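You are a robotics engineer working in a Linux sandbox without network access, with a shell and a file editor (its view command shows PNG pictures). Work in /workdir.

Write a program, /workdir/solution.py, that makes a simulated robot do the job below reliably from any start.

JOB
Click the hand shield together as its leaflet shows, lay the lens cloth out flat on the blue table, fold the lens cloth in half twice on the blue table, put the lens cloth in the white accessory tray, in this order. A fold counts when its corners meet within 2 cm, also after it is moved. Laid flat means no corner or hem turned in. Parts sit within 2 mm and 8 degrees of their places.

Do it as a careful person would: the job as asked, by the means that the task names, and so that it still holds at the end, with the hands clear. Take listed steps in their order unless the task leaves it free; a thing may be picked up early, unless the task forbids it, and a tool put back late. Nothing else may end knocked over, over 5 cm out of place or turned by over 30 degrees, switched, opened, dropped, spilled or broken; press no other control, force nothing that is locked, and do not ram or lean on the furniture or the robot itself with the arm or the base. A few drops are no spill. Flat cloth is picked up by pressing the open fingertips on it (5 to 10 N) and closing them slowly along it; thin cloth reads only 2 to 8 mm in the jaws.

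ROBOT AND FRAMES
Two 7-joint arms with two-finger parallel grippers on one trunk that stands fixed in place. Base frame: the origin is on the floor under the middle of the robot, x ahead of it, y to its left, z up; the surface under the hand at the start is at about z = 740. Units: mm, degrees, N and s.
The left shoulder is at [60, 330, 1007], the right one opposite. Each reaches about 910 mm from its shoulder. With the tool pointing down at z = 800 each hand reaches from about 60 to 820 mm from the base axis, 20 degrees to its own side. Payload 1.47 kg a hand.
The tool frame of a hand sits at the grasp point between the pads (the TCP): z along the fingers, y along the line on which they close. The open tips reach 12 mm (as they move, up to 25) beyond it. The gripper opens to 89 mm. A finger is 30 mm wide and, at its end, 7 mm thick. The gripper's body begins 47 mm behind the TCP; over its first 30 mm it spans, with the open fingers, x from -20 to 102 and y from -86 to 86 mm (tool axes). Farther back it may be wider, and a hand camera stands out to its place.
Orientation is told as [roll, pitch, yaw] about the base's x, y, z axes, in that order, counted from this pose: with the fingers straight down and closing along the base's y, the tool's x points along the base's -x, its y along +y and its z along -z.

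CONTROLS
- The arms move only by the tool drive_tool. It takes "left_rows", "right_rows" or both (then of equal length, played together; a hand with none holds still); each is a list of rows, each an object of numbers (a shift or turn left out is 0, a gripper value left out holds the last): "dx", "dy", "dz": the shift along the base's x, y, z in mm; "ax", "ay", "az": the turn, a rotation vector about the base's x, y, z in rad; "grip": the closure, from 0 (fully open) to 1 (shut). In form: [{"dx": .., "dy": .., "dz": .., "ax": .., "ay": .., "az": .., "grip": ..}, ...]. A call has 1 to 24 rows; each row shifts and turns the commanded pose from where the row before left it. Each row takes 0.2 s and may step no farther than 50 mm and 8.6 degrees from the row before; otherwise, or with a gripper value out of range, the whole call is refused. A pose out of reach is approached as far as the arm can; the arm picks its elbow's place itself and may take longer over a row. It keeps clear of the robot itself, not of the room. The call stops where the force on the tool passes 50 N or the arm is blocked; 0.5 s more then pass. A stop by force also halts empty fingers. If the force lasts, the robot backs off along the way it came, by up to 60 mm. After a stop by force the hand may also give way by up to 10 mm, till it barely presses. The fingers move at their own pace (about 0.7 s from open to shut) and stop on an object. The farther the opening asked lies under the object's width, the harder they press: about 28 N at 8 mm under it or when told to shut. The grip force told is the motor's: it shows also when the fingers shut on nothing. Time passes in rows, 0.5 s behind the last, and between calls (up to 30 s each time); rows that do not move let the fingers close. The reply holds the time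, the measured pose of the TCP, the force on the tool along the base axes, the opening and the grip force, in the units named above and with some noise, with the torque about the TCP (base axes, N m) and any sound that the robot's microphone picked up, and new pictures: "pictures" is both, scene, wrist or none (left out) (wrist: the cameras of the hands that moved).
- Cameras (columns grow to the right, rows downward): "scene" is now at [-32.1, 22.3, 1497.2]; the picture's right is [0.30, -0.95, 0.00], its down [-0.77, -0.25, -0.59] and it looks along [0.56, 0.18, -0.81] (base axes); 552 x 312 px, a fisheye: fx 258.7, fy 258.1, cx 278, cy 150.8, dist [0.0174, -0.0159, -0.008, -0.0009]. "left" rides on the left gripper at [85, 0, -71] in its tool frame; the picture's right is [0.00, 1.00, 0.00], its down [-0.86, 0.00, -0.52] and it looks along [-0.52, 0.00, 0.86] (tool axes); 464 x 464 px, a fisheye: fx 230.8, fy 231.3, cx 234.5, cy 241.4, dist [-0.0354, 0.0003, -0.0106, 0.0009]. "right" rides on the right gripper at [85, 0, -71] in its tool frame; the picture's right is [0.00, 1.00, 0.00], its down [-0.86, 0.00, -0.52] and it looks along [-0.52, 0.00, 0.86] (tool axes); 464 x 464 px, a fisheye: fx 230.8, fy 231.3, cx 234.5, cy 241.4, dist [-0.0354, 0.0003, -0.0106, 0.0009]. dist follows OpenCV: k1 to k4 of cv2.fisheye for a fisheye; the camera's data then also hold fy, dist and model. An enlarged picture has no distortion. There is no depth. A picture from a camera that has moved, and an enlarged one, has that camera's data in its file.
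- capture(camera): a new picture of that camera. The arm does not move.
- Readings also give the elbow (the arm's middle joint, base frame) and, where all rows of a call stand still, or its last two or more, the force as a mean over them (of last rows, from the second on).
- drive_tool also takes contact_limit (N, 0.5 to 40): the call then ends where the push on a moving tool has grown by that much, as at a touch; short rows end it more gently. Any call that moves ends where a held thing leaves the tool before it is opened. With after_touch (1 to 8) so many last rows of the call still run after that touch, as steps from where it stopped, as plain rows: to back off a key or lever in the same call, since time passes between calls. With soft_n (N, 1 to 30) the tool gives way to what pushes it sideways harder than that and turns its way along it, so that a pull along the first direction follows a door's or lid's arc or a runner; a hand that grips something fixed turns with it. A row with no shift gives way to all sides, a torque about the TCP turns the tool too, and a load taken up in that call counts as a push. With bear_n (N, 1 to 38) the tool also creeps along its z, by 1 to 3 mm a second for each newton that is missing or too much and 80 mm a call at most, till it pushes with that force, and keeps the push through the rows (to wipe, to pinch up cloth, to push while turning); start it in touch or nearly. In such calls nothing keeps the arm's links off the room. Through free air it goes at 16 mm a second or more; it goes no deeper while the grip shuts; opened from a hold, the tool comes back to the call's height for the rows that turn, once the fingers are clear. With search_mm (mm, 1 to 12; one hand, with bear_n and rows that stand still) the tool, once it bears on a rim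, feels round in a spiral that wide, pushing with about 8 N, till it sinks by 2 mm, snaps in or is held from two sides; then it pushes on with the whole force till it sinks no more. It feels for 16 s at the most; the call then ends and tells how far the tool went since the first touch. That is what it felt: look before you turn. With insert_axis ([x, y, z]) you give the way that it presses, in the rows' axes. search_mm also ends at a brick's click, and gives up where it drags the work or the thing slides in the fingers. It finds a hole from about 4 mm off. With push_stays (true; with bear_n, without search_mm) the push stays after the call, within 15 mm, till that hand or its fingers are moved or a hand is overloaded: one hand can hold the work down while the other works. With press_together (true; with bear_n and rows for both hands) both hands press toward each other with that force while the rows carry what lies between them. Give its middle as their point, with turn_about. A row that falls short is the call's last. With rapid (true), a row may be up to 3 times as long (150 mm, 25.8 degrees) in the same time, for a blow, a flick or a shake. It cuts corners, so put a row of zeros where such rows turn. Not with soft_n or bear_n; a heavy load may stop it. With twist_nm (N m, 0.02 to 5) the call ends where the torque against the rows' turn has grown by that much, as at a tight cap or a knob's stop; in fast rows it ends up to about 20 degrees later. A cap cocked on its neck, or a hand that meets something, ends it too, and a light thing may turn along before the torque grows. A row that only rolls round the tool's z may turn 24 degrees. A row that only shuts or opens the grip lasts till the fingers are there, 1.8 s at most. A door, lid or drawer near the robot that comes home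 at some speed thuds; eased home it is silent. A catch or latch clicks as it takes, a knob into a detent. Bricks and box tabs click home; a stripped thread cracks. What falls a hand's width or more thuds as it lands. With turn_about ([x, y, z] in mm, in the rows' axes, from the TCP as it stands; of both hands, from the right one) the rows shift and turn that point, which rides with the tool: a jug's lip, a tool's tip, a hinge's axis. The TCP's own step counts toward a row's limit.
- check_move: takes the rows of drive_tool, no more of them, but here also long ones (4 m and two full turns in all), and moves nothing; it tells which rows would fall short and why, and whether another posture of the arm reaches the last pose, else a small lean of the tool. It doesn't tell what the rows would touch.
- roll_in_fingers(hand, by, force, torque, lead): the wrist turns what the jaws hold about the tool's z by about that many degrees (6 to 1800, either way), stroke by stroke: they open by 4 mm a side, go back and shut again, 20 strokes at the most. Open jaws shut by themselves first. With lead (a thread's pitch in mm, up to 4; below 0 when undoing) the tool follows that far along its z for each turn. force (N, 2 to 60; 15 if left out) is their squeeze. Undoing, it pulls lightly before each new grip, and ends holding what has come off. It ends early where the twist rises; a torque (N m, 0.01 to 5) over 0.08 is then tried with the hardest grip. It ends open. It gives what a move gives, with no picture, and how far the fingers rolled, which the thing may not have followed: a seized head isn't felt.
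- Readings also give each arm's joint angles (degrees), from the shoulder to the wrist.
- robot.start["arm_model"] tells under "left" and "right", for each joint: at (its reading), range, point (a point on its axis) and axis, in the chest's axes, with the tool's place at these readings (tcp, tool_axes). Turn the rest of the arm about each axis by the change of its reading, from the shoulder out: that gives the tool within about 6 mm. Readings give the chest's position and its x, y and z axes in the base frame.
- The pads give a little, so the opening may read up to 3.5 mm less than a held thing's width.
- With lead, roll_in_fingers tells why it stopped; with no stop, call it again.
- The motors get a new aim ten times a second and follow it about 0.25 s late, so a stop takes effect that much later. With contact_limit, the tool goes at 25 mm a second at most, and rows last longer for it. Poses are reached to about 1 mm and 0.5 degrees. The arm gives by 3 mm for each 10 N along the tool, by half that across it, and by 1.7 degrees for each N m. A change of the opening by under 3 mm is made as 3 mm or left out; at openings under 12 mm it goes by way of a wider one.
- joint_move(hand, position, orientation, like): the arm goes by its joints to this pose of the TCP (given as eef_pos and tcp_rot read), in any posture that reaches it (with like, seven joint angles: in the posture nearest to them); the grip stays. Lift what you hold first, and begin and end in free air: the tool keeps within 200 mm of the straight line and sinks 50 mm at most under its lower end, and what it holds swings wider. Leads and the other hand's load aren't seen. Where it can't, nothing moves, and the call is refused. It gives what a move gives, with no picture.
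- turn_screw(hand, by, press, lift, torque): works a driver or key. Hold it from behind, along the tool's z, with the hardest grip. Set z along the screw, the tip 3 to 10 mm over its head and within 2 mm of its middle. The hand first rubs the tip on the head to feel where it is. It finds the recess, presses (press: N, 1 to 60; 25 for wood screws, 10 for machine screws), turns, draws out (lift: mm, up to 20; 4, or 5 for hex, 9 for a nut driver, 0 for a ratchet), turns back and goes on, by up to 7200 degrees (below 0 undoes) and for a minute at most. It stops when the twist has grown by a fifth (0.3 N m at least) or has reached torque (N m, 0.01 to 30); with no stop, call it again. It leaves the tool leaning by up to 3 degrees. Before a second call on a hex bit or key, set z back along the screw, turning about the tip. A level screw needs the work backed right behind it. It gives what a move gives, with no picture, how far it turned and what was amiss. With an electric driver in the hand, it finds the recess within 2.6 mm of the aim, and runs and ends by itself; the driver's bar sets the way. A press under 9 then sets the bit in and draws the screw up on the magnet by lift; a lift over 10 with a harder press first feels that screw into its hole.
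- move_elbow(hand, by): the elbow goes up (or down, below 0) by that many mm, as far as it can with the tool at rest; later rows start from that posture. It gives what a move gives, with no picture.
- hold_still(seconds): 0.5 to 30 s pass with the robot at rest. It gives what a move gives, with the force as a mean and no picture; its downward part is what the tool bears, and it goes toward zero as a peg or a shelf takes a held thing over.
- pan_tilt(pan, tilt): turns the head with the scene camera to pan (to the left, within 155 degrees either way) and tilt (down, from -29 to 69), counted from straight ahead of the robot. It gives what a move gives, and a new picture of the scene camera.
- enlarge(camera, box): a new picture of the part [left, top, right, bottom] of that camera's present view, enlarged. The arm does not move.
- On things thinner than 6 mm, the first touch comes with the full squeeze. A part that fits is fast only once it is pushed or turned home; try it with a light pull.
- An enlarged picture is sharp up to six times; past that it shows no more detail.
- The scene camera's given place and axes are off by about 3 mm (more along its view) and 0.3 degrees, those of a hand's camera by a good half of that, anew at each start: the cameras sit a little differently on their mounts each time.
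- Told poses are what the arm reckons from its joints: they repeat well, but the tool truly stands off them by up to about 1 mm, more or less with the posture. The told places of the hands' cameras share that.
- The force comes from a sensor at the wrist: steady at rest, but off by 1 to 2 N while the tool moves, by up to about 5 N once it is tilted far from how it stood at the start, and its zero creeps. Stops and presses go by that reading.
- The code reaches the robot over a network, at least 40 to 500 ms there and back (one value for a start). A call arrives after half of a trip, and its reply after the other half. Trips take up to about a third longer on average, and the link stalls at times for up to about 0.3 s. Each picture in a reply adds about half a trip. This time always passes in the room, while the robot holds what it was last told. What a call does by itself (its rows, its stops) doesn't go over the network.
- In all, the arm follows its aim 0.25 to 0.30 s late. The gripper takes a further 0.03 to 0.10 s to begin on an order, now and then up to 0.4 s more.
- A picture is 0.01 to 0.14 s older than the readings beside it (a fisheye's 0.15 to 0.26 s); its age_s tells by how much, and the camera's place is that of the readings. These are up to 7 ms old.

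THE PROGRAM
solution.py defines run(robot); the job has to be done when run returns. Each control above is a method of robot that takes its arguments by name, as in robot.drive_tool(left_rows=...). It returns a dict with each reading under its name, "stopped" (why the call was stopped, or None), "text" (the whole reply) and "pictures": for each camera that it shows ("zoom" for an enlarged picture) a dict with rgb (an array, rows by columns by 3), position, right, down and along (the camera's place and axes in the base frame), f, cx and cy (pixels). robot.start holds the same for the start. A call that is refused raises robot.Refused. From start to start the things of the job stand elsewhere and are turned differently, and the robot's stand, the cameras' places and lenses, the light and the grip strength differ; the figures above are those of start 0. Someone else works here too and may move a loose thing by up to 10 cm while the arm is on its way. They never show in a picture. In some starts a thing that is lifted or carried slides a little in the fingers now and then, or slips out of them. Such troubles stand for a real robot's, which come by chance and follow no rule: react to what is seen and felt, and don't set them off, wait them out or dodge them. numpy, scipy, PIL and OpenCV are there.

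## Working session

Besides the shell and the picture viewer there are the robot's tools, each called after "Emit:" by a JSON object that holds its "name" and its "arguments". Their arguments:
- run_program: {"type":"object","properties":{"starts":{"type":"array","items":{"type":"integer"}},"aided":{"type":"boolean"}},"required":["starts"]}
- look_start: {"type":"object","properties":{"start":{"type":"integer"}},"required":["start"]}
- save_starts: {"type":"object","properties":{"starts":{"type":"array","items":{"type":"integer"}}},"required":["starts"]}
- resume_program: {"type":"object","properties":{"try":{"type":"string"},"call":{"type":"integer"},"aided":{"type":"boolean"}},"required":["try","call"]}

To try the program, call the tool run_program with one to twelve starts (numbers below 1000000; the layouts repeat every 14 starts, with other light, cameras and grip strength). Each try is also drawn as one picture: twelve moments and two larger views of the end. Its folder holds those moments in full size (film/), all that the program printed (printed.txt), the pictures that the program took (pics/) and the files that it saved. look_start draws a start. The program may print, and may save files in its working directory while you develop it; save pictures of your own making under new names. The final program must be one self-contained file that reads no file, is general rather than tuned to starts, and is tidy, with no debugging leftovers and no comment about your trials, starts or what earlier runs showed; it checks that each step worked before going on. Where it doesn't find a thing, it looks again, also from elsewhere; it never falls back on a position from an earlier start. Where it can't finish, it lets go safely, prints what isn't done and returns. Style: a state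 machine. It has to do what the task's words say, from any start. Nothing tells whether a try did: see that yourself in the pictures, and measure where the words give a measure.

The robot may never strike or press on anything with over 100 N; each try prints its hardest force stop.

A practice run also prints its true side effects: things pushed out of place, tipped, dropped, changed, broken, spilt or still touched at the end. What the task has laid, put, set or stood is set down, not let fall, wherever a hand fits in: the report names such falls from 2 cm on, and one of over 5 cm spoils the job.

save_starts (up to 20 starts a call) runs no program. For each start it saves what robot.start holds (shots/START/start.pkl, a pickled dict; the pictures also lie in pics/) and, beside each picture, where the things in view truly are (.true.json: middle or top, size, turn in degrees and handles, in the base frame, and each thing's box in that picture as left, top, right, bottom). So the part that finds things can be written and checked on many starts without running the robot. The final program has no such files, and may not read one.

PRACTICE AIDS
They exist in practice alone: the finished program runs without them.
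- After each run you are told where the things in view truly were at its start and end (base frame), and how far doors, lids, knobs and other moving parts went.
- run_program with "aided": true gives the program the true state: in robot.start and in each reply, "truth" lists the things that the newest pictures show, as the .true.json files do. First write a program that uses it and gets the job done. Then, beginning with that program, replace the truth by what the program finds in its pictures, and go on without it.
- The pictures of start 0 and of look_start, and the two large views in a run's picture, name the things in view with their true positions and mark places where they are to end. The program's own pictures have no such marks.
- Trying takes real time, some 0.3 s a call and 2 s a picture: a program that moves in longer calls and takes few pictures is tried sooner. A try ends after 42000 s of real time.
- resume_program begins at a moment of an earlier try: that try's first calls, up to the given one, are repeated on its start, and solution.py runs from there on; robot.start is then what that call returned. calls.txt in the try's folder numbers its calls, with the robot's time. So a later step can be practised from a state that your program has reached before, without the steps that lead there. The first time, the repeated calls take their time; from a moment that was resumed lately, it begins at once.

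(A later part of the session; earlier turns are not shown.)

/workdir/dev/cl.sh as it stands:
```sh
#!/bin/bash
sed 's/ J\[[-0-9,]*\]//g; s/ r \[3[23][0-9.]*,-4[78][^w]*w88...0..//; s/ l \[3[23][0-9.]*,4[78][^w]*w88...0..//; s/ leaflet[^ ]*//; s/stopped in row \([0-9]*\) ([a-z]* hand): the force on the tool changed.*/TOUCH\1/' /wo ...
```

```bash
cd /workdir; cat dev/vis.py
```

```text
# ---------------------------------------------------------------- finding rigid things

def shades(rgb):
    return np.moveaxis(cv2.GaussianBlur(rgb.astype(np.float32), (0, 0), 0.6), 2, 0)


def cyan(rgb):
    r, g, b = shades(rgb)
    return (g + b) / 2 - r


def green(rgb):
    r, g, b = shades(rgb)
    return g - r - b / 2


def amber(rgb):
    """Yellow, also where it is overexposed to white."""
    r, g, b = shades(rgb)
    return np.maximum(np.minimum(r, g) - b, 2.5 * (np.minimum(r, g) - 195))


def not_red(rgb):
    r, g, _ = shades(rgb)
    return np.minimum(g - r, 0)


def dull(rgb):
    r, g, _ = shades(rgb)
    return g - 1.5 * r


def black(rgb):
    return -shades(rgb).max(0)


def red(rgb):
    r, g, b = shades(rgb)
    return r > 1.4 * np.maximum(g, b) + 5


def colours(pic, points):
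    """Red, green and blue where the picture shows these points."""
    pixels = project(pic, points)
    return [ndimage.map_coordinates(shade, pixels.T[::-1], order=1) for shade in shades(pic["rgb"])]


def biggest(mask):
    labels, count = ndimage.label(mask)
    return labels == 1 + np.bincount(labels.ravel())[1:].argmax() if count else mask


def hull(mask):
    """The mask with its dents and holes filled."""
    points = cv2.findNonZero(mask.astype(np.uint8))
    return mask if points is None else cv2.fillConvexPoly(mask.astype(np.uint8), cv2.convexHull(points), 1) > 0


def oblong(plan, mask):
    """The corners of the smallest oblong round a mask of the plan."""
    return plan.place(cv2.boxPoints(cv2.minAreaRect(cv2.findNonZero(mask.astype(np.uint8)))))


def block(x, y, z, bevel=0.0):
    """The corners of a box with these spans, its edges cut back by bevel."""
    corners = np.array([[a, b, c] for a in x for b in y for c in z], float)
    inward = np.sign(corners.mean(0) - corners) * bevel
    return np.concatenate([corners + inward * (1 - keep) for keep in np.eye(3)]) if bevel else corners


def slab(long, wide, low, high):
    return block((-long / 2, long / 2), (-wide / 2, wide / 2), (low, high))


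def edge(a, b, outward, spacing=1.5):
    """Samples along a straight edge, as rows of point, direction and outward vector."""
    a, b = np.array(a, float), np.array(b, float)
    count = max(1, int(length(b - a) / spacing))
    return np.array([[a + (k + 0.5) / count * (b - a), unit(b - a), outward] for k in range(count)], float)


def edge_marks(pic, image, edges, pose, reach):
    """Where the image falls most steeply across each edge sample: pixels, normals and the fall."""
    here = project(pic, pose(edges[:, 0]))
    along, outward = (project(pic, pose(edges[:, 0] + 0.1 * edges[:, k])) - here for k in (1, 2))
    normal = along[:, ::-1] * [-1, 1] / np.maximum(np.linalg.norm(along, axis=1), 1e-9)[:, None]
    normal *= np.sign((normal * outward).sum(1))[:, None]
    steps = np.arange(-reach - 2, reach + 2.01, 0.25)
    spots = here[:, None] + steps[:, None] * normal[:, None]
    profile = ndimage.map_coordinates(image, [spots[..., 1], spots[..., 0]], order=1, mode="nearest")
    fall = -4 * ndimage.gaussian_filter1d(profile, 2.5, order=1, mode="nearest")[:, 8:-8]
    return here + steps[8:-8][fall.argmax(1), None] * normal, normal, fall.max(1)


def align(views, edges_of, pose, free, reaches, least=3.0):
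    """Move a model's edges onto those in the (picture, image) views: the pose, and the share that fits."""
    def moved(values):
        by = np.zeros(6)
        by[list(free)] = values
        return pose.nudged(by)

    def misses(values):
        trial = moved(values)
        return strong * np.concatenate([((project(pic, trial(edges[:, 0])) - pixels) * normal).sum(1)
                                        for pic, edges, pixels, normal, _ in marks])

    for reach in reaches:
        marks = []
        for pic, image in views:
            edges = edges_of(pic, pose)
            marks.append((pic, edges, *edge_marks(pic, image, edges, pose, reach)))
        strong = np.concatenate([mark[4] > least for mark in marks])
        found = optimize.least_squares(lambda values: np.r_[misses(values), 0.02 * values], np.zeros(len(free)),
                                       loss="cauchy", f_scale=reach / 5, max_nfev=20)
        pose = moved(found.x)
    return pose, float(np.mean(strong & (np.abs(found.fun[:len(strong)]) < reaches[-1] / 2)))


class Model:
    """A rigid thing made of convex blocks, with the shade that sets it off from its surroundings."""

    def __init__(self, name, shade, blocks, gap=0.0):
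        self.name, self.shade, self.blocks, self.gap = name, shade, blocks, gap
        self.size = np.concatenate(blocks).max(0) * [2, 2, 1]

    def edges(self, pic, pose):
        """Samples of the outline that this camera sees."""
        eye = pose.inverse()(pic["position"])
        view = frame(-eye, np.cross(eye, [0.3, 1, 0.1]))
        def flatten(points):
            local = (points - eye) @ view
            return (100 * local[..., :2] / local[..., 2:]).astype(np.float32)
        outlines = [corners[cv2.convexHull(flatten(corners), returnPoints=False).ravel()] for corners in self.blocks]
        samples = []
        for outline in outlines:
            others = [flatten(other) for other in outlines if other is not outline]
            for a, b in zip(outline, np.roll(outline, 1, 0)):
                outward = unit(np.cross(a - eye, b - eye))
                samples += [s for s in edge(a, b, outward * np.sign(outward @ (a - outline.mean(0))))
                            if abs(s[0, 0]) >= self.gap / 2
                            and all(cv2.pointPolygonTest(other, flatten(s[0]).tolist(), True) < -0.3 for other in others)]
        return np.array(samples)

    def fit(self, pic, pose, free=(0, 1, 5), reaches=(8, 4, 2, 1.5), front=np.inf):
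        """The pose and the share of the outline that fits; with front, of so many mm at the +x end alone."""
        def edges_of(view, trial):
            edges = self.edges(view, trial)
            return edges[edges[:, 0, 0] > self.size[0] / 2 - front]
        scale = pic["f"] / length(pic["position"] - pose.origin)
        return align([(pic, self.shade(pic["rgb"]))], edges_of, pose, free, [max(2, r * scale) for r in reaches])

    def stances(self, guess):
        """The ways in which it may rest at a guessed place, each with the freedoms that this leaves."""
        yield guess, (0, 1, 5)

    def locate(self, pic, guess):
        """The best fit near a guess. A tilted, raised or sunken pose is taken only where it fits clearly better."""
        fits = []
        resting = [(*self.fit(pic, stance, free, (11, 7, 3, 1.5)), free) for stance, free in self.stances(guess)]
        for pose, share, free in sorted(resting, key=lambda fit: -fit[1])[:2]:
            best = share
            for nearer in (0, 16, -14):
                if best > 0.85:
                    break
                start = Pose(pose.origin + nearer * unit(pic["position"] - pose.origin), pose.axes)
                loose, loose_share = self.fit(pic, self.fit(pic, start, free, (9, 4))[0], range(6), (4, 3, 2, 1.5))
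                if loose_share > best + 0.08:
                    best, found = loose_share, Pose(loose.origin - 2 * unit(pic["position"] - loose.origin), loose.axes)
            if best > share and ((pose.inverse() @ found).tilt > 3 or abs(found.origin[2] - pose.origin[2]) > 4.5):
                pose = found
            fits.append((pose, best))
        return max(fits, key=lambda fit: fit[1])

    def guesses(self, plan, allowed, count=3):
        """The level poses at which the plan shows this thing's oblong best."""
        image = self.shade(plan.rgb)
        middle = (np.array(image.shape[::-1]) - 1) / 2
        best, best_yaw = np.zeros(image.shape), np.zeros(image.shape)
        for yaw in range(0, 180, 6):
            spin = cv2.getRotationMatrix2D(tuple(middle), -yaw, 1)
            turned = cv2.warpAffine(image, spin, image.shape[::-1], borderMode=cv2.BORDER_REPLICATE)
            sides = []
            for axis in (0, 1):
                half, span = round(self.size[axis] / 2 / plan.step), round(0.9 * self.size[1 - axis] / plan.step)
                slope = np.clip(ndimage.gaussian_filter1d(turned, 0.8, axis, order=1), -15, 15)
                sides += [np.roll(ndimage.uniform_filter1d(ndimage.maximum_filter1d(s * slope, 4, axis), span, 1 - axis), s * half, axis)
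                          for s in (-1, 1)]
            score = cv2.warpAffine(np.mean(sides, 0) + np.min(sides, 0), spin, image.shape[::-1], flags=cv2.WARP_INVERSE_MAP)
            best_yaw[score > best] = yaw
            best = np.maximum(best, score)
        best = ndimage.gaussian_filter(best, 1.0) * (allowed & plan.seen)
        poses = []
        for _ in range(count):
            cell = np.unravel_index(best.argmax(), best.shape)
            if best[cell] < 4:
                break
            poses.append(level([plan.x[cell], plan.y[cell]], plan.z - self.size[2], best_yaw[cell]))
            best[np.hypot(plan.x - plan.x[cell], plan.y - plan.y[cell]) < 35] = 0
        return poses


class GripModel(Model):
    """The grip has a foot at one end, and may have fallen on its side."""

    def stances(self, guess):
        for yaw in (guess.yaw, guess.yaw + 180):
            upright = level(guess.origin, guess.origin[2], yaw)
            yield upright, (0, 1, 5)
            for roll in (90, -90):
                for middle in (12, 30):
                    yield upright.nudged([0, 0, 14, roll, 0, 0]).nudged([0, 0, -middle, 0, 0, 0]), (0, 2, 4)


def calibrate(arm):
    """Find where the hand's camera truly sits from how it sees the open fingers."""
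    half = arm.opening / 2
    edges = np.concatenate([e for s in (-1, 1) for e in (
        edge([15, s * (half + 7.29), -2], [15, s * (half + 7.29), 9], [0, s, 0], 0.6),
        edge([14, s * (half + 3.5), 12.55], [14, s * (half + 6), 12.55], UP, 0.2),
        edge([-11, s * half, 11.98], [11, s * half, 11.98], UP, 1),
        edge([-15.06, s * half, -12], [-15.06, s * half, 7], [-1, 0, 0], 1))])
    arm.lens, views = arm.rig.capture(arm.name), []
    for box in ([95, 270, 175, 350], [294, 270, 374, 350]):
        pic = mounted(arm.rig.enlarge(arm.name, box), Pose(np.zeros(3)))
        views.append((pic, -60 * np.log(shades(pic["rgb"]).max(0) + 20)))
    fingers, share = align(views, lambda pic, pose: edges, Pose(np.zeros(3)), (0, 1, 2), (40, 12, 4, 2), 1.5)
    if share > 0.2 and length(fingers.origin) < 9:
        arm.eye = CAMERA_IN_TOOL - fingers.origin + [0.35, 0.1, -2.2]


CLEAR = Model("clear cover glass", cyan, [slab(108.4, 51.4, 0, 3)])
FILTER = Model("dark green filter glass", green, [slab(108, 51, 2.5, 3)])
RETAINER = Model("yellow retainer", amber, [slab(108.3, 51.3, 0, 12)])
GRIP = GripModel("black grip", black, [block((-55, 55), (-14, 14), (20, 42), 4.5), block((15, 55), (-14.2, 14.2), (0, 20)),
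                                       block((-32, -20), (-6, 6), (0, 20))])
HOLDER = Model("window holder", not_red, [slab(115.2, 58.2, 18.2, 18.5)], gap=40)
SHELL = Model("red shell", lambda rgb: -not_red(rgb), [slab(259, 204, 28.5, 29)])
SOCKET = Model("grip socket", dull, [slab(47.2, 35.2, 0, 9.5)])
```

```bash
cd /workdir; cat dev/asm.py
```

```text
# ---------------------------------------------------------------- the hand shield

FLIP = np.diag([1.0, -1.0, -1.0])
BOARD = TABLE + 10
SHELL_FLOOR = BOARD + 3
CLEARANCE = BOARD + 48
HOVER = 5.0


class Part:
    """A part of the shield: the height at which it waits, how it lies in the fingers and where it goes."""

    def __init__(self, model, mount, rest, seat, depth, ahead=0.0, play=(1.9, 3.0), snaps=False):
        self.model, self.mount, self.rest, self.play, self.snaps = model, mount, rest, play, snaps
        self.width = model.size[1] - 0.3
        self.seat = Pose([-ahead, 0, seat])
        self.hold = Pose([-ahead, 0, depth], FLIP)
        self.rim = mount.size[2] + 0.2 - seat


PARTS = (Part(CLEAR, HOLDER, BOARD + 8, 5.5, 20.5),
         Part(FILTER, HOLDER, BOARD + 8, 8.5, 20.5),
         Part(CLEAR, HOLDER, BOARD + 8, 11.5, 20.5),
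         Part(RETAINER, HOLDER, BOARD, 15, 26, play=(2.8, 4.0), snaps=True),
         Part(GRIP, SOCKET, BOARD, 0, 47, ahead=35, play=(8.0, 8.0), snaps=True))


def raised(pose, by):
    return Pose(pose.origin + by * UP, pose.axes)


def is_green(pic, pose):
    r, g, b = np.median(colours(pic, square(pose.origin, 12, pose.origin[2])), axis=1)
    return g > 1.25 * max(r, b)


def handy(arm, hands, bias=0.0):
    """Of several poses of the tool, the one for which the wrist turns least."""
    return min(hands, key=lambda hand: abs(wrap(hand.yaw - bearing(hand.origin - arm.model.shoulder) - bias)))


class Shield:
    """Finding the shield's parts and putting them in."""

    def __init__(self, rig):
        self.rig, self.todo = rig, list(PARTS)
        self.middle = self.spot_shell()
        self.arm, self.helper = (rig.left, rig.right) if self.middle[1] > 110 else (rig.right, rig.left)
        self.mounts, self.overview, self.emptied, self.surveys = {}, None, [], 0
        self.found = self.held = None
        self.homes, self.tare, self.fast = {}, 0.0, False

    @property
    def part(self):
        return self.todo[0]

    @property
    def place(self):
        """Where the present part belongs."""
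        return self.mounts[self.part.mount] @ self.part.seat

    @property
    def rest(self):
        """The height at which the present part waits, as this arm reckons heights."""
        return self.part.rest + self.mounts[HOLDER].origin[2] - SHELL_FLOOR

    @property
    def holding(self):
        return self.held is not None and self.arm.holds(self.part.width)

    def spot_shell(self):
        """The middle of the red shell, as the head sees it."""
        for pan in (None, 15, -15, 40):
            if pan is not None:
                for arm in self.rig.arms:
                    arm.park()
                self.rig.robot.pan_tilt(pan=pan, tilt=54)
            plan = Plan(self.rig.capture("scene"), (600, 100), (300, 550), BOARD + 15, 4.0)
            shell = biggest(ndimage.binary_opening(red(plan.rgb) & plan.seen, iterations=2))
            if shell.sum() * plan.step ** 2 > 38000:
                return np.array([plan.x[shell].mean(), plan.y[shell].mean()])
        raise Trouble("the shield's shell is not in sight")

    def survey(self):
        """Look over the board from high up, each time from another place, and find the holder and the socket."""
        offset = ((-50, -85), (-90, -20), (-60, -170), (-130, -90))[self.surveys % 4]
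        self.surveys += 1
        axes = tool(180, 8, 0)
        self.arm.travel(at(self.middle + offset, TABLE + 370) - axes @ CAMERA_IN_TOOL, axes, 70)
        self.overview, self.emptied = self.arm.look(), []
        plan = Plan(self.overview, self.middle, 280, SHELL_FLOOR + SHELL.size[2], 2.0)
        shell = biggest(ndimage.binary_opening(red(plan.rgb), iterations=2))
        if shell.sum() * plan.step ** 2 < 25000:
            self.middle = self.spot_shell()
            raise Trouble("the shield's shell is not where it was")
        corners = oblong(plan, shell)
        self.middle = corners.mean(0)
        yaw = bearing(max(np.diff(corners[:3], axis=0), key=length))
        floor = self.mounts[HOLDER].origin[2] if self.mounts else SHELL_FLOOR
        options = []
        for ahead in (yaw, yaw + 180):
            pose, _ = SHELL.fit(self.overview, level(self.middle, floor, ahead), reaches=(12, 6, 4, 3), front=245)
            options.append({HOLDER: pose.nudged([46, 0, 0, 0, 0, -90 * self.arm.side]), SOCKET: pose.nudged([-54, 0, 0, 0, 0, 0])})
        self.mounts = max(options, key=lambda mounts: sum(model.fit(self.overview, pose, (0, 1), (6, 4, 3))[1]
                                                          for model, pose in mounts.items()))

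    def look_down(self, target, yaw):
        """A picture from 160 mm straight over a point, with the camera toward a bearing."""
        axes = tool(yaw + 180)
        self.arm.travel(target + 160 * UP - axes @ CAMERA_IN_TOOL, axes)
        return self.arm.look()

    def move_mounts(self, model, pose):
        change = pose @ self.mounts[model].inverse()
        self.mounts = {key: change @ mount for key, mount in self.mounts.items()}

    def measure(self, model):
        """Measure the holder or the socket from above, if enough of its rim shows: the picture and that share."""
        guess = self.mounts[model]
        pic = self.look_down(guess(model.size * UP), guess.yaw)
        pose, rim = model.fit(pic, guess, (0, 1, 2, 5) if model is HOLDER else (0, 1, 5))
        if rim > 0.8 and abs(pose.origin[2] - SHELL_FLOOR) < 6:
            self.move_mounts(model, pose)
        return pic, rim

    def candidates(self):
        """Where the overview may show the present part. The first glass may lie on the holder, and then comes first."""
        part, model = self.part, self.part.model
        plan = Plan(self.overview, self.middle + [-40, -70], 340, self.rest + model.size[2], 2.0)
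        allowed = plan.x > self.middle[0] - 330
        for place in self.emptied:
            allowed &= np.hypot(plan.x - place[0], plan.y - place[1]) > 25
        ranked = []
        for guess in model.guesses(plan, allowed, 4):
            pose, share = model.locate(self.overview, guess)
            mistaken = part in PARTS[:3] and is_green(self.overview, pose) != (model is FILTER)
            if share > 0.6 and (not mistaken or length(pose.origin - self.place.origin) < 45):
                middle = on_plane(self.overview, project(self.overview, pose(model.size * UP / 2)), self.rest + model.size[2] / 2)
                distance = length(middle - self.place.origin) * {PARTS[0]: 1, PARTS[2]: -1}.get(part, 0)
                ranked.append((distance / 1500 - share, Pose(pose.origin + middle - pose(model.size * UP / 2), pose.axes)))
        return [pose for _, pose in sorted(ranked, key=lambda item: item[0])]

    def find(self):
        """Look at the candidates from nearby, and measure the one that is the part."""
        part, model = self.part, self.part.model
        if part.mount is SOCKET:
            self.measure(SOCKET)
        for pose in self.candidates():
            centre = pose(model.size * UP / 2)
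            hand = self.grasp(level(centre, self.rest, pose.yaw) if model is not GRIP else pose)
            if max(arm.model.ease(hand) for arm in self.rig.arms) < 0:
                continue
            pic = self.look_down(centre + ([-60, 0, 10] if model is GRIP else 0), hand.yaw)
            self.found, share = model.locate(pic, level(centre, self.rest, pose.yaw))
            if share > 0.65 and self.is_part(pic, self.found):
                return
        raise Trouble(f"the {model.name} is not in sight")

    def is_part(self, pic, pose):
        """Tell by colour what the outline leaves open: a clear glass has a blue border, and the grip is grey all over."""
        model = self.part.model
        if model is GRIP:
            shade = np.median(colours(pic, pose([[x, 0, 30] for x in range(-45, 46, 10)])), axis=1)
            return shade.max() < min(1.25 * shade.min() + 4, 150)
        if model is CLEAR:
            edges = model.edges(pic, pose)
            r, g, b = colours(pic, pose(edges[:, 0] - 1.5 * edges[:, 2]))
            return np.percentile((b - np.maximum(r, 0.8 * g)) / (b + 20), 25) > 0.05
        return model is not FILTER or is_green(pic, pose)

    def grasp(self, pose):
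        """The tool's pose for taking the part where it lies."""
        turns = (0,) if self.part.model is GRIP and pose.tilt < 45 else (0, 180)
        hands = [pose.nudged([0, 0, 0, 0, 0, yaw]) @ self.part.hold.inverse() for yaw in turns]
        return handy(self.arm, hands, -35 * self.arm.side)

    def take(self, arm, hand, width):
        """Go down over a thing with the tool at this pose and shut the fingers on it."""
        along = hand.axes[:, 2]
        over = hand.origin - 45 * along
        arm.travel(at(over, max(over[2], CLEARANCE + 25)), hand.axes, width + (22 if self.part.snaps else 15))
        self.tare = arm.force[2]
        if arm.feel(hand.origin):
            if length(arm.position - hand.origin) > 9:
                raise Trouble("the fingers came down on something")
            arm.move(arm.aim - 3.5 * along)
        elif not self.part.snaps:
            arm.drive(STILL)
            arm.home_in(hand)
        arm.drive(STILL[:1] + arm.rows(opening=width - (12 if self.part.snaps else 5)))
        if not arm.holds(width):
            raise Trouble(f"the {self.part.model.name} is not in the fingers")

    def pick(self):
        """Take the part; tells whether it is already over its seat."""
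        hand = self.grasp(self.found)
        offset = length(self.found.origin - self.place.origin)
        if offset > 60 or self.arm not in self.homes:
            self.homes[self.arm] = hand
        self.take(self.arm, hand, self.part.width)
        self.held = self.part.hold
        self.emptied.append(self.found.origin)
        return self.part.snaps and offset < 4

    def carry(self, arm, hand):
        """Lift what is held over the shell's walls and bring it above a pose of the tool."""
        height = CLEARANCE + max(self.part.hold.origin[2], 23)
        arm.move(at(arm.aim, max(height, arm.aim[2])), speed=160)
        arm.travel(at(hand.origin, height), hand.axes)

    def put_back(self, arm):
        """Set down what an arm holds where that came from."""
        hand = self.homes[arm]
        self.carry(arm, hand)
        arm.move(hand.origin + 20 * UP)
        arm.feel(hand.origin - 14 * UP, 2.5)
        self.let_go(arm)

    def let_go(self, arm):
        self.held = None
        arm.drive(arm.rows(opening=arm.opening + 12) + arm.rows(arm.aim - 65 * arm.aim_axes[:, 2]))

    def stand_up(self):
        """The helper lifts the fallen grip by one end and hands it over, to be set down on its foot."""
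        arm, helper, lying = self.arm, self.helper, self.found
        side_up = np.sign(lying.axes[2, 1])
        ends = [Pose([x, 13 * side_up, 21], frame(np.array([0, -side_up, 0]), UP * np.sign(x) * side_up)) for x in (-26, 35)]
        lying = Pose(lying([0, 0, 21]), turn(UP, lying.yaw) @ turn([1, 0, 0], 90 * side_up)).nudged([0, 0, -21, 0, 0, 0])
        hand = handy(helper, [lying @ end for end in ends])
        giving = lying.inverse() @ hand
        taking = Pose([-35, 0, 47], FLIP if giving.origin[0] < 0 else DOWN).inverse()
        meetings = [level([430, 40 * arm.side], TABLE + 200, yaw + 90 * (1 + arm.side * side_up))
                    .nudged([0, 0, 0, 45 * side_up, 0, 0]) for yaw in (-25, 25)]
        meeting = max(meetings, key=lambda grip: min(helper.model.ease(grip @ giving), arm.model.ease(grip @ taking)))
        front = self.mounts[SOCKET].nudged([-116, 0, BOARD - SHELL_FLOOR, 0, 0, 0])
        self.homes = {helper: hand, arm: handy(arm, [front.nudged([0, 0, 0, 0, 0, yaw]) @ taking for yaw in (90, -90)])}
        arm.park()
        self.take(helper, hand, GRIP.size[2] + 2.5)
        helper.move(helper.aim + 90 * UP)
        giving = meeting @ giving
        helper.travel(giving.origin, giving.axes)
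        self.take(arm, meeting @ taking, self.part.width)
        helper.drive(helper.rows(opening=72) + helper.rows(helper.aim - 90 * giving.axes[:, 2]))
        helper.park()
        self.put_back(arm)

    def size_up(self):
        """Bring the part over the shell's floor and see how it lies in the fingers; tells whether that will do."""
        arm, part = self.arm, self.part
        self.carry(arm, Pose(self.mounts[SOCKET]([-part.seat.origin[0], 0, 0]), (self.place @ part.hold.inverse()).axes))
        guess = arm.pose @ part.hold
        pic = arm.look(guess(block((15 if part.model is GRIP else -65, 68), (-36, 36), (-5, 15))))
        if part.model is GRIP:
            pose, share = GRIP.fit(pic, guess, (0, 1, 2), (10, 6, 3, 1.5, 1), front=8)
        else:
            pose, share = part.model.fit(pic, guess, (0, 1, 2, 4), (8, 4, 2, 1.5, 1))
        if share < 0.35:
            return False
        self.held = arm.pose.inverse() @ pose
        slide = part.hold.inverse() @ self.held
        return abs(slide.origin[0]) < part.play[0] and abs(slide.origin[2]) < part.play[1] and slide.tilt < 3

    def line_up(self):
        """Hold the part just over the rim and compare its front end with the mount's in one picture."""
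        arm, part = self.arm, self.part
        hover = raised(self.place @ self.held.inverse(), part.rim + HOVER)
        arm.drive(arm.rows(at(hover.origin, arm.aim[2]), hover.axes) + STILL[:1] + arm.rows(hover.origin + 10 * UP))
        if arm.feel(hover.origin):
            raise Trouble(f"the {part.model.name} touched before the rim")
        arm.drive(STILL)
        mount, size = self.mounts[part.mount], part.mount.size
        pic = arm.look(mount(block((size[0] / 2 - 30, size[0] / 2 + 12), (-size[1] / 2 - 9, size[1] / 2 + 9), (0, size[2]))))
        mount, share = part.mount.fit(pic, mount, (0, 1), (4, 2, 1, 0.7), front=10)
        if share < 0.5:
            raise Trouble(f"the {part.mount.name} is not where it was")
        self.move_mounts(part.mount, mount)
        pose, share = part.model.fit(pic, arm.pose @ self.held, (0,), (1.6, 1, 0.7), front=1)
        if share > 0.5:
            self.held = arm.pose.inverse() @ pose
        if not part.snaps:  # the fingers have as little play in the holder's gaps as the glass has: share it
            self.held = self.held.nudged([-(part.hold.inverse() @ self.held).origin[0] / 2, 0, 0, 0, 0, 0])

    def enter(self):
        """Dip one side or corner below the rim, slide it against the wall, which centres the light shell, and level."""
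        arm, part, place = self.arm, self.part, self.place
        inside = part.mount.size[:2] - 7
        low = np.sign((place.origin - arm.model.shoulder) @ place.axes)[:2] * [part.snaps, 1]
        corner = Pose(at(low * inside / 2, 0) - at(part.seat.origin, 0))
        slope = np.degrees(5 * low / inside)

        def rows(aside, tilt, speed, height=-3.5):
            moved = place.nudged([aside * low[0], aside * low[1], part.rim + height, 0, 0, 0])
            hand = moved @ corner.nudged([0, 0, 0, -tilt * slope[1], tilt * slope[0], 0]) @ corner.inverse() @ self.held.inverse()
            return arm.rows(hand.origin, hand.axes, speed=speed) + STILL[:1]

        free = arm.force, arm.torque
        arm.drive(rows(-1.5, 1, 20, HOVER) + rows(-1.5, 1, 20) + STILL[:1])
        self.ease_in(*free)
        arm.drive(rows(1.5, 1, 8) + rows(1.2, 0, 6) + STILL[:1])
        self.ease_in(*free)

    def ease_in(self, free_force, free_torque):
        """While an end of the part or a finger bears on the rim, slide lightly away from there and push on."""
        arm, axes = self.arm, self.place.axes
        slides = [1.0, 1.0, 1.4, 1.4, 1.8, 1.8]
        while arm.force[2] - free_force[2] > 2 and self.part.model is not RETAINER:
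            if not slides:
                raise Trouble(f"the {self.part.model.name} does not go in")
            force = arm.force - free_force
            torque = arm.torque - free_torque + np.cross(self.held.origin[2] * UP, force)
            slide, relief = slides.pop() * np.sign(torque @ axes[:, 1]), 0.6 * (force[2] - 1) * UP
            arm.drive(arm.rows(arm.aim + relief) + STILL[:1] + arm.rows(arm.aim + slide * axes[:, 0], speed=4) + STILL[:1]
                      + arm.rows(arm.aim - relief, speed=20) + STILL)
            self.held = self.held.nudged([-slide, 0, 0, 0, 0, 0])

    def seat(self):
        """Lower the part to its seat, and press it home if it is one that snaps in."""
        arm, part = self.arm, self.part
        depth = (self.place @ self.held.inverse()).origin[2]
        for limit in (3.0, 9.0):
            arm.feel(arm.aim - (arm.position[2] - depth + 3) * UP, limit)
            if arm.position[2] < depth + 4.5:
                break
        else:
            raise Trouble(f"the {part.model.name} jams")
        self.fast = part.snaps and self.press()
        if part.snaps and not self.fast:
            raise Trouble(f"the {part.model.name} does not snap in")
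        self.let_go(arm)

    def press(self):
        """Push harder step by step until it snaps; failing that sound, try whether a light pull lifts the shell."""
        arm = self.arm
        start, top = arm.position, arm.position[2]
        push = 0.35 * unit(at(arm.model.shoulder - start, 0)) - UP  # the arm gives outward under load
        for force in (20, 29, 35, 40, 44, 46):
            step = 0.62 * (force - arm.force[2]) * push + 0.15 * at(arm.force, 0)
            arm.drive(arm.rows(arm.aim + step, speed=30) + STILL)
            if self.rig.snapped or arm.position[2] < top - 5:
                break
        start = at(start, arm.position[2])
        arm.drive(arm.rows(start, speed=40) + STILL[:1])
        if self.rig.snapped:
            return True
        arm.drive(arm.rows(start + 6 * UP, speed=20) + 2 * STILL)
        hangs = arm.force[2] < self.tare - 1.7
        arm.feel(start, 2.5)
        return hangs

    def sits(self):
        """Look whether the present part is in its place. A glass that sits leaves the rim free."""
        model = self.part.model
        pic, rim = self.measure(HOLDER)
        if not self.part.snaps:
            return rim > 0.88 and self.is_part(pic, self.place)
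        if not (self.fast or self.rig.snapped):
            return False
        if model is GRIP:
            pic = self.look_down(self.place([0, 55, 30]), self.place.yaw)
        pose, share = model.fit(pic, self.place, reaches=(7, 4, 1.8))
        error = self.place.inverse() @ pose
        if share < 0.55 or length(error.origin) > 8 or abs(error.yaw) > 5:
            return False
        self.move_mounts(self.part.mount, pose @ self.part.seat.inverse())
        return True

    def check(self):
        """Tick the present part off if it sits."""
        done = self.sits()
        if done:
            self.todo.pop(0)
            self.homes, self.fast, self.rig.snapped = {}, False, False
        return done
```

```bash
cd /workdir; cat dev/top_asm.py; cat dev/dbg.py; cat dev/c2.sh; cat dev/mk.sh
```

```text
State = Enum("State", "PREPARE SURVEY FIND_PART STAND_GRIP_UP PICK_PART LINE_UP SEAT_PART CHECK_PART CLEAR_HANDS DONE GIVE_UP")


class Job:
    def __init__(self, robot):
        self.rig, self.shield, self.troubles, self.tries = Rig(robot), None, 0, 0

    def run(self):
        state = State.PREPARE
        while state not in (State.DONE, State.GIVE_UP):
            try:
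                log('==', state.name)
                state = getattr(self, state.name.lower())()
            except (Trouble, self.rig.robot.Refused) as trouble:
                print(state.name, trouble); log('!!', trouble)
                state = self.recover(state)
        print(state.name, self.rig.last['t'])

    def prepare(self):
        for arm in self.rig.arms:
            calibrate(arm); log('lens', arm.name, np.round(arm.eye - CAMERA_IN_TOOL, 2))
        self.shield = Shield(self.rig)
        self.shield.helper.park()
        return State.SURVEY

    def survey(self):
        if self.troubles >= 9:
            return State.GIVE_UP
        self.shield.survey()
        self.shield.check()
        return self.next_part()

    def next_part(self):
        return State.FIND_PART if self.shield.todo else State.DONE

    def find_part(self):
        self.shield.find()
        return State.STAND_GRIP_UP if self.shield.part.model is GRIP and self.shield.found.tilt > 45 else State.PICK_PART

    def stand_grip_up(self):
        self.shield.stand_up()
        return State.SURVEY

    def pick_part(self):
        self.tries = 0
        return State.SEAT_PART if self.shield.pick() else State.LINE_UP

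    def line_up(self):
        self.tries += 1
        if not self.shield.size_up():
            self.tries = 3
            raise Trouble("the part has slid in the fingers")
        self.shield.line_up()
        self.shield.enter()
        return State.SEAT_PART

    def seat_part(self):
        self.shield.seat()
        return State.CHECK_PART

    def check_part(self):
        if not self.shield.check():
            raise Trouble("the part does not sit in its place")
        return self.next_part()

    def clear_hands(self):
        shield = self.shield
        for arm in (shield.arm, shield.helper):
            if arm.loaded and not self.rig.snapped and not (arm is shield.arm and shield.helper.loaded):
                shield.put_back(arm)
            elif arm.position[2] < 1000:
                shield.let_go(arm)
            if arm is shield.helper or shield.helper.loaded:
                arm.park()
        return State.SURVEY

    def recover(self, state):
        self.troubles += 1
        for arm in self.rig.arms:
            arm.sync()
        if self.troubles > 14:
            return State.GIVE_UP
        again = state in (State.LINE_UP, State.SEAT_PART) and self.shield.holding and not self.rig.snapped
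        return State.LINE_UP if again and self.tries < 3 else State.CLEAR_HANDS


def run(robot):
    Job(robot).run()
# ---- development only
import os, pickle
def log(*a):
    with open('log.txt', 'a') as f: print(*a, file=f)
def keep(name, obj):
    pickle.dump(obj, open(name + '.pkl', 'wb'))
def truth(o, name):
    for t in o.get('truth') or []:
        if t['name'] == name: return t
_note = Rig.note
def _n(self, r):
    _note(self, r)
    s = 't%.1f' % r.get('t', -1)
    for a in self.arms:
        k = np.r_[a.position * 8, a.opening, a.axes.ravel() * 50, a.force]
        if np.abs(getattr(a, '_k', 1e9) - k).max() > 1.5:
            a._k = k
            s += f" {a.name[0]} {a.reading('eef_pos')} {a.reading('tcp_rot')} F{a.reading('wrist_force')} T{a.reading('torque')} w{a.opening}/{a.reading('grasp_force')} J{[int(j) for j in a.reading('joint angles')]}".replace(', ', ',')
    known = ('t:', 'left_', 'right_', 'chest', 'head', 'pictures', 'left joints', 'right joints', 'stops so')
    extra = [l for l in r.get('text', '').split('\n') if not l.startswith(known)]
    log(s, str(r.get('stopped') or '')[:70], ' | '.join(l[:200] for l in extra if l != r.get('stopped')))
    return r
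Rig.note = _n
SEEN = {'n': 0, 'truth': None}
def _cap(self, camera):
    r = self.robot.capture(camera=camera); SEEN['truth'] = r.get('truth'); return r['pictures'][camera]
def _enl(self, camera, box):
    r = self.robot.enlarge(camera=camera, box=box); SEEN['truth'] = r.get('truth'); return r['pictures']['zoom']
Rig.capture, Rig.enlarge = _cap, _enl
_look = Arm.look
def _l(self, points=None):
    import inspect
    pic = _look(self, points); SEEN['n'] += 1
    names = [f.function for f in inspect.stack()[1:3]]; tag = '%03d_%s' % (SEEN['n'], names[1] if names[0] in ('look_down', 'see') else names[0])
    keep('p_' + tag, (pic, self.position, self.axes, self.opening, SEEN['truth']))
    log('  pic', tag, *[f"{t['name'].split()[1]}{t['centre']}y{t['yaw']}t{t['tilt']}".replace('.0', '').replace(', ', ',') for t in SEEN['truth'] or [] if any(k in t['name'] for k in ('glass', 'shield'))] if LOG_PARTS else [])
    return pic
Arm.look = _l
LOG_PARTS = True
_fit = Model.fit
def _f(self, pic, pose, free=(0, 1, 5), reaches=(8, 4, 2, 1.5), front=np.inf):
    import inspect
    p, s = _fit(self, pic, pose, free, reaches, front)
    if inspect.stack()[1].function != 'locate':
        d = pose.inverse() @ p; log('    fit', self.name, np.round(p.origin, 1), 'yaw %.1f' % p.yaw, 'moved', np.round(d.origin, 2), np.round(np.degrees(rotvec(d.axes)), 1), 'share %.2f' % s)
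    return p, s
Model.fit = _f
_loc = Model.locate
def _lc(self, pic, guess):
    p, s = _loc(self, pic, guess); log('    locate', self.name, np.round(p(self.size * UP / 2), 1), 'yaw %.1f tilt %.1f share %.2f' % (p.yaw, p.tilt, s)); return p, s
Model.locate = _lc
#!/bin/bash
W=${W:-400} ./cl.sh $1 | sed 's/ [lr] \[3[23][0-9.]*,-*4[78][^w]*w[0-9./]*//g; s/ cover\[[^ ]*,76[06]\][^ ]*//g; s/ cover\[[^ ]*,759\][^ ]*//g; s/ green\[[^ ]*,7\(63\|59\)\][^ ]*//g' | grep -v "^t[0-9.]* *$" | cut -c1-190
#!/bin/bash
cd /workdir/dev; cat core.py vis.py dbg.py "$@" > ../solution.py; python3 -m py_compile ../solution.py; date
```

```bash
cd /workdir/dev; cat cl.sh; ./c2.sh 031_start56 | awk '/t27[0-9]\./{f=1} f' | head -40
```

```text
#!/bin/bash
sed 's/ J\[[-0-9,]*\]//g; s/ r \[3[23][0-9.]*,-4[78][^w]*w88...0..//; s/ l \[3[23][0-9.]*,4[78][^w]*w88...0..//; s/ leaflet[^ ]*//; s/stopped in row \([0-9]*\) ([a-z]* hand): the force on the tool changed.*/TOUCH\1/' /workdir/runs/$1/log.txt | if [ -z "$T" ]; then sed 's/ T\[[-0-9.,]*\]//g'; else cat; fi | cut -c1-${W:-170}
t270.6 l [505.1,205.0,798.0] [0.2,0.0,179.1] F[0.2,-0.4,1.2] w28.0/28.2 TOUCH2
t272.3 l [505.2,204.7,797.6] [0.3,0.7,179.1] F[-1.9,0.0,19.1] w28.0/28.1  
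t273.7 l [504.6,204.6,796.3] [0.1,0.8,179.1] F[-3.6,0.7,29.1] w28.0/28.1  heard: snap
t275.1 l [504.6,205.1,796.6] [0.1,0.6,178.9] F[-0.5,-0.3,0.9] w28.0/28.8  
t276.5 l [504.3,205.1,861.2] [-0.1,0.0,178.9] F[0.4,-0.5,-0.1] w40.0/0.1  
== CHECK_PART
t279.8 l [606.5,289.8,862.1] [-0.1,-0.3,89.0] F[0.0,-0.3,0.2] w40.0/0.0  
  pic 032_measure glass[606,204,774]y89t0 shield[471,206,774]y-91t0 shield[560,205,766]y-90t0
    fit window holder [606.3 204.1 755.5] yaw -90.6 moved [0.82 1.12 0.22] [0.  0.  0.5] share 0.88
t283.2 l [386.0,261.8,874.0] [0.1,0.0,179.6] F[0.3,-0.1,0.2] w40.0/0.1  
  pic 033_sits glass[606,204,774]y89t0 shield[471,206,774]y-91t0 shield[560,205,766]y-90t0
    fit black grip [472.1 207.9 755.5] yaw 1.0 moved [0.74 2.39 0.  ] [0.  0.  1.6] share 0.46
!! the part does not sit in its place
== CLEAR_HANDS
t284.9 l [385.7,261.9,939.2] [0.1,0.1,179.6] F[-0.1,0.0,-0.2] w52.0/0.1  
t286.1 l [386.0,262.1,939.1] [-0.1,-0.2,179.6] F[0.1,-0.1,0.4] w52.0/0.1  
== SURVEY
t288.0 l [359.6,114.5,1027.6] [-0.3,7.7,179.7] F[0.0,-0.1,0.3] w70.1/0.0  
  pic 034_survey glass[606,204,774]y89t0 shield[471,206,774]y-91t0 shield[560,205,766]y-90t0
    fit red shell [562.6 205.7 755.5] yaw 179.4 moved [-0.68 -0.86  0.  ] [ 0.  0. -0.] share 0.76
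    fit red shell [558.2 205.8 755.5] yaw -0.7 moved [-3.66  0.87  0.  ] [ 0.  0. -0.] share 0.89
    fit window holder [509.6 206.3 755.5] yaw 89.4 moved [-0.01  7.02  0.  ] [0. 0. 0.] share 0.01
    fit grip socket [624.3 208.2 755.5] yaw 179.4 moved [-7.65 -3.15  0.  ] [0. 0. 0.] share 0.47
    fit window holder [607.6 204.7 755.5] yaw -90.7 moved [0.56 3.34 0.  ] [0. 0. 0.] share 0.69
    fit grip socket [506.6 206.5 755.5] yaw -0.7 moved [2.36 0.08 0.  ] [0. 0. 0.] share 0.44
t291.6 l [605.3,290.5,862.6] [-0.3,-0.3,89.2] F[0.2,-0.1,-0.1] w70.1/0.0  
  pic 035_measure glass[606,204,774]y89t0 shield[471,206,774]y-91t0 shield[560,205,766]y-90t0
    fit window holder [606.5 204.6 754.9] yaw -90.6 moved [ 0.67  2.27 -0.58] [0.  0.  0.1] share 0.80
t295.1 l [385.4,262.6,873.9] [-0.1,-0.1,178.8] F[0.1,-0.2,-0.1] w70.1/0.0  
  pic 036_sits glass[606,204,774]y89t0 shield[471,206,774]y-91t0 shield[560,205,766]y-90t0
    fit black grip [472.1 206.7 755.5] yaw -0.3 moved [ 2.87 -0.13  0.  ] [0.  0.  0.3] share 0.50
== FIND_PART
t296.7 l [420.1,206.9,853.4] [-0.1,-0.2,179.2] F[-0.1,0.2,0.3] w70.1/0.1  
  pic 037_measure glass[606,204,774]y89t0 shield[471,206,774]y-91t0 shield[560,205,766]y-90t0
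    fit grip socket [506.  205.1 755.5] yaw -0.5 moved [ 1.77 -1.32  0.  ] [0.  0.  0.2] share 0.80
    locate black grip [600.7 202.5 766.5] yaw -91.4 tilt 90.0 share 0.64
    locate black grip [473.2 207.8 768.3] yaw -3.6 tilt 8.5 share 0.96
    locate black grip [535.9 214.3 766.5] yaw -159.7 tilt 90.0 share 0.31
    locate black grip [515.8 414.5 781.8] yaw 58.5 tilt 14.1 share 0.52
t303.8 l [328.3,212.0,871.7] [-0.1,-0.1,176.3] F[0.2,-0.2,0.5] w70.1/0.1  
```

```bash
cd /workdir/dev; for s in 67 46 59; do echo "=== $s"; ./c2.sh 031_start$s | grep -B9 "does not sit"; done
```

```text
=== 67
t252.5 r [559.2,11.5,798.2] [-0.3,0.2,179.0] F[-1.3,0.1,0.7] w28.1/27.7  
t253.9 r [559.5,10.5,862.2] [-0.3,-0.3,179.0] F[-0.4,0.1,-0.1] w40.0/0.2  
== CHECK_PART
t257.2 r [655.3,-77.6,864.2] [0.1,0.2,-90.7] F[-0.3,0.4,0.3] w40.0/0.1  
  pic 032_measure glass[658,10,774]y-91t0 shield[523,13,774]y-91t0 shield[611,11,766]y-91t0
    fit window holder [659.3   9.3 757.6] yaw 88.7 moved [ 0.8  -2.62  0.56] [ 0.   0.  -0.5] share 1.00
t260.6 r [441.2,68.1,875.9] [-0.1,0.1,178.5] F[-0.4,0.4,0.1] w40.0/0.0  
  pic 033_sits glass[658,10,774]y-91t0 shield[523,13,774]y-91t0 shield[611,11,766]y-91t0
    fit black grip [525.4  14.1 757.6] yaw -0.2 moved [1.  1.8 0. ] [0.  0.  1.1] share 0.54
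!! the part does not sit in its place
=== 46
t232.7 r [552.7,56.2,797.3] [0.3,0.5,178.0] F[-1.7,-0.4,0.5] w28.1/27.8  
t234.2 r [554.0,57.0,862.2] [0.7,0.0,178.0] F[-0.2,0.5,0.3] w40.1/0.0  
== CHECK_PART
t237.5 r [649.1,-32.6,862.6] [0.0,0.0,-91.6] F[-0.2,0.0,0.3] w40.1/0.1  
  pic 031_measure glass[654,53,774]y88t0 shield[519,57,774]y-92t0 shield[608,54,766]y-92t0
    fit window holder [654.7  51.9 755.7] yaw 87.7 moved [-0.32 -3.14  0.15] [ 0.   0.  -0.4] share 0.99
t240.9 r [436.7,115.9,875.0] [-0.2,0.2,177.9] F[-0.1,0.1,0.1] w40.1/0.1  
  pic 032_sits glass[654,53,774]y88t0 shield[519,57,774]y-92t0 shield[608,54,766]y-92t0
    fit black grip [520.   57.7 755.7] yaw -1.3 moved [0.22 0.45 0.  ] [0. 0. 1.] share 0.51
!! the part does not sit in its place
=== 59
t170.6 l [507.2,207.0,797.3] [0.0,0.1,179.5] F[-1.1,0.4,0.6] w28.2/28.1  
t172.1 l [508.2,206.9,862.1] [0.0,-0.3,179.5] F[-0.1,0.3,-0.2] w40.0/0.1  
== CHECK_PART
t175.4 l [605.3,292.0,863.1] [0.4,-0.2,89.6] F[-0.1,0.0,0.0] w40.0/0.1  
  pic 023_measure glass[606,207,774]y90t0 shield[471,207,774]y-90t0 shield[560,207,766]y-90t0
    fit window holder [607.1 206.9 755.4] yaw -90.1 moved [ 0.06  3.23 -0.19] [0.  0.  0.4] share 0.88
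t178.9 l [387.4,262.4,874.0] [0.2,0.1,179.7] F[-0.1,-0.1,0.3] w40.0/0.0  
  pic 024_sits glass[606,207,774]y90t0 shield[471,207,774]y-90t0 shield[560,207,766]y-90t0
    fit black grip [472.  208.8 755.4] yaw 0.3 moved [-0.09  1.73  0.  ] [0.  0.  0.4] share 0.55
!! the part does not sit in its place
```

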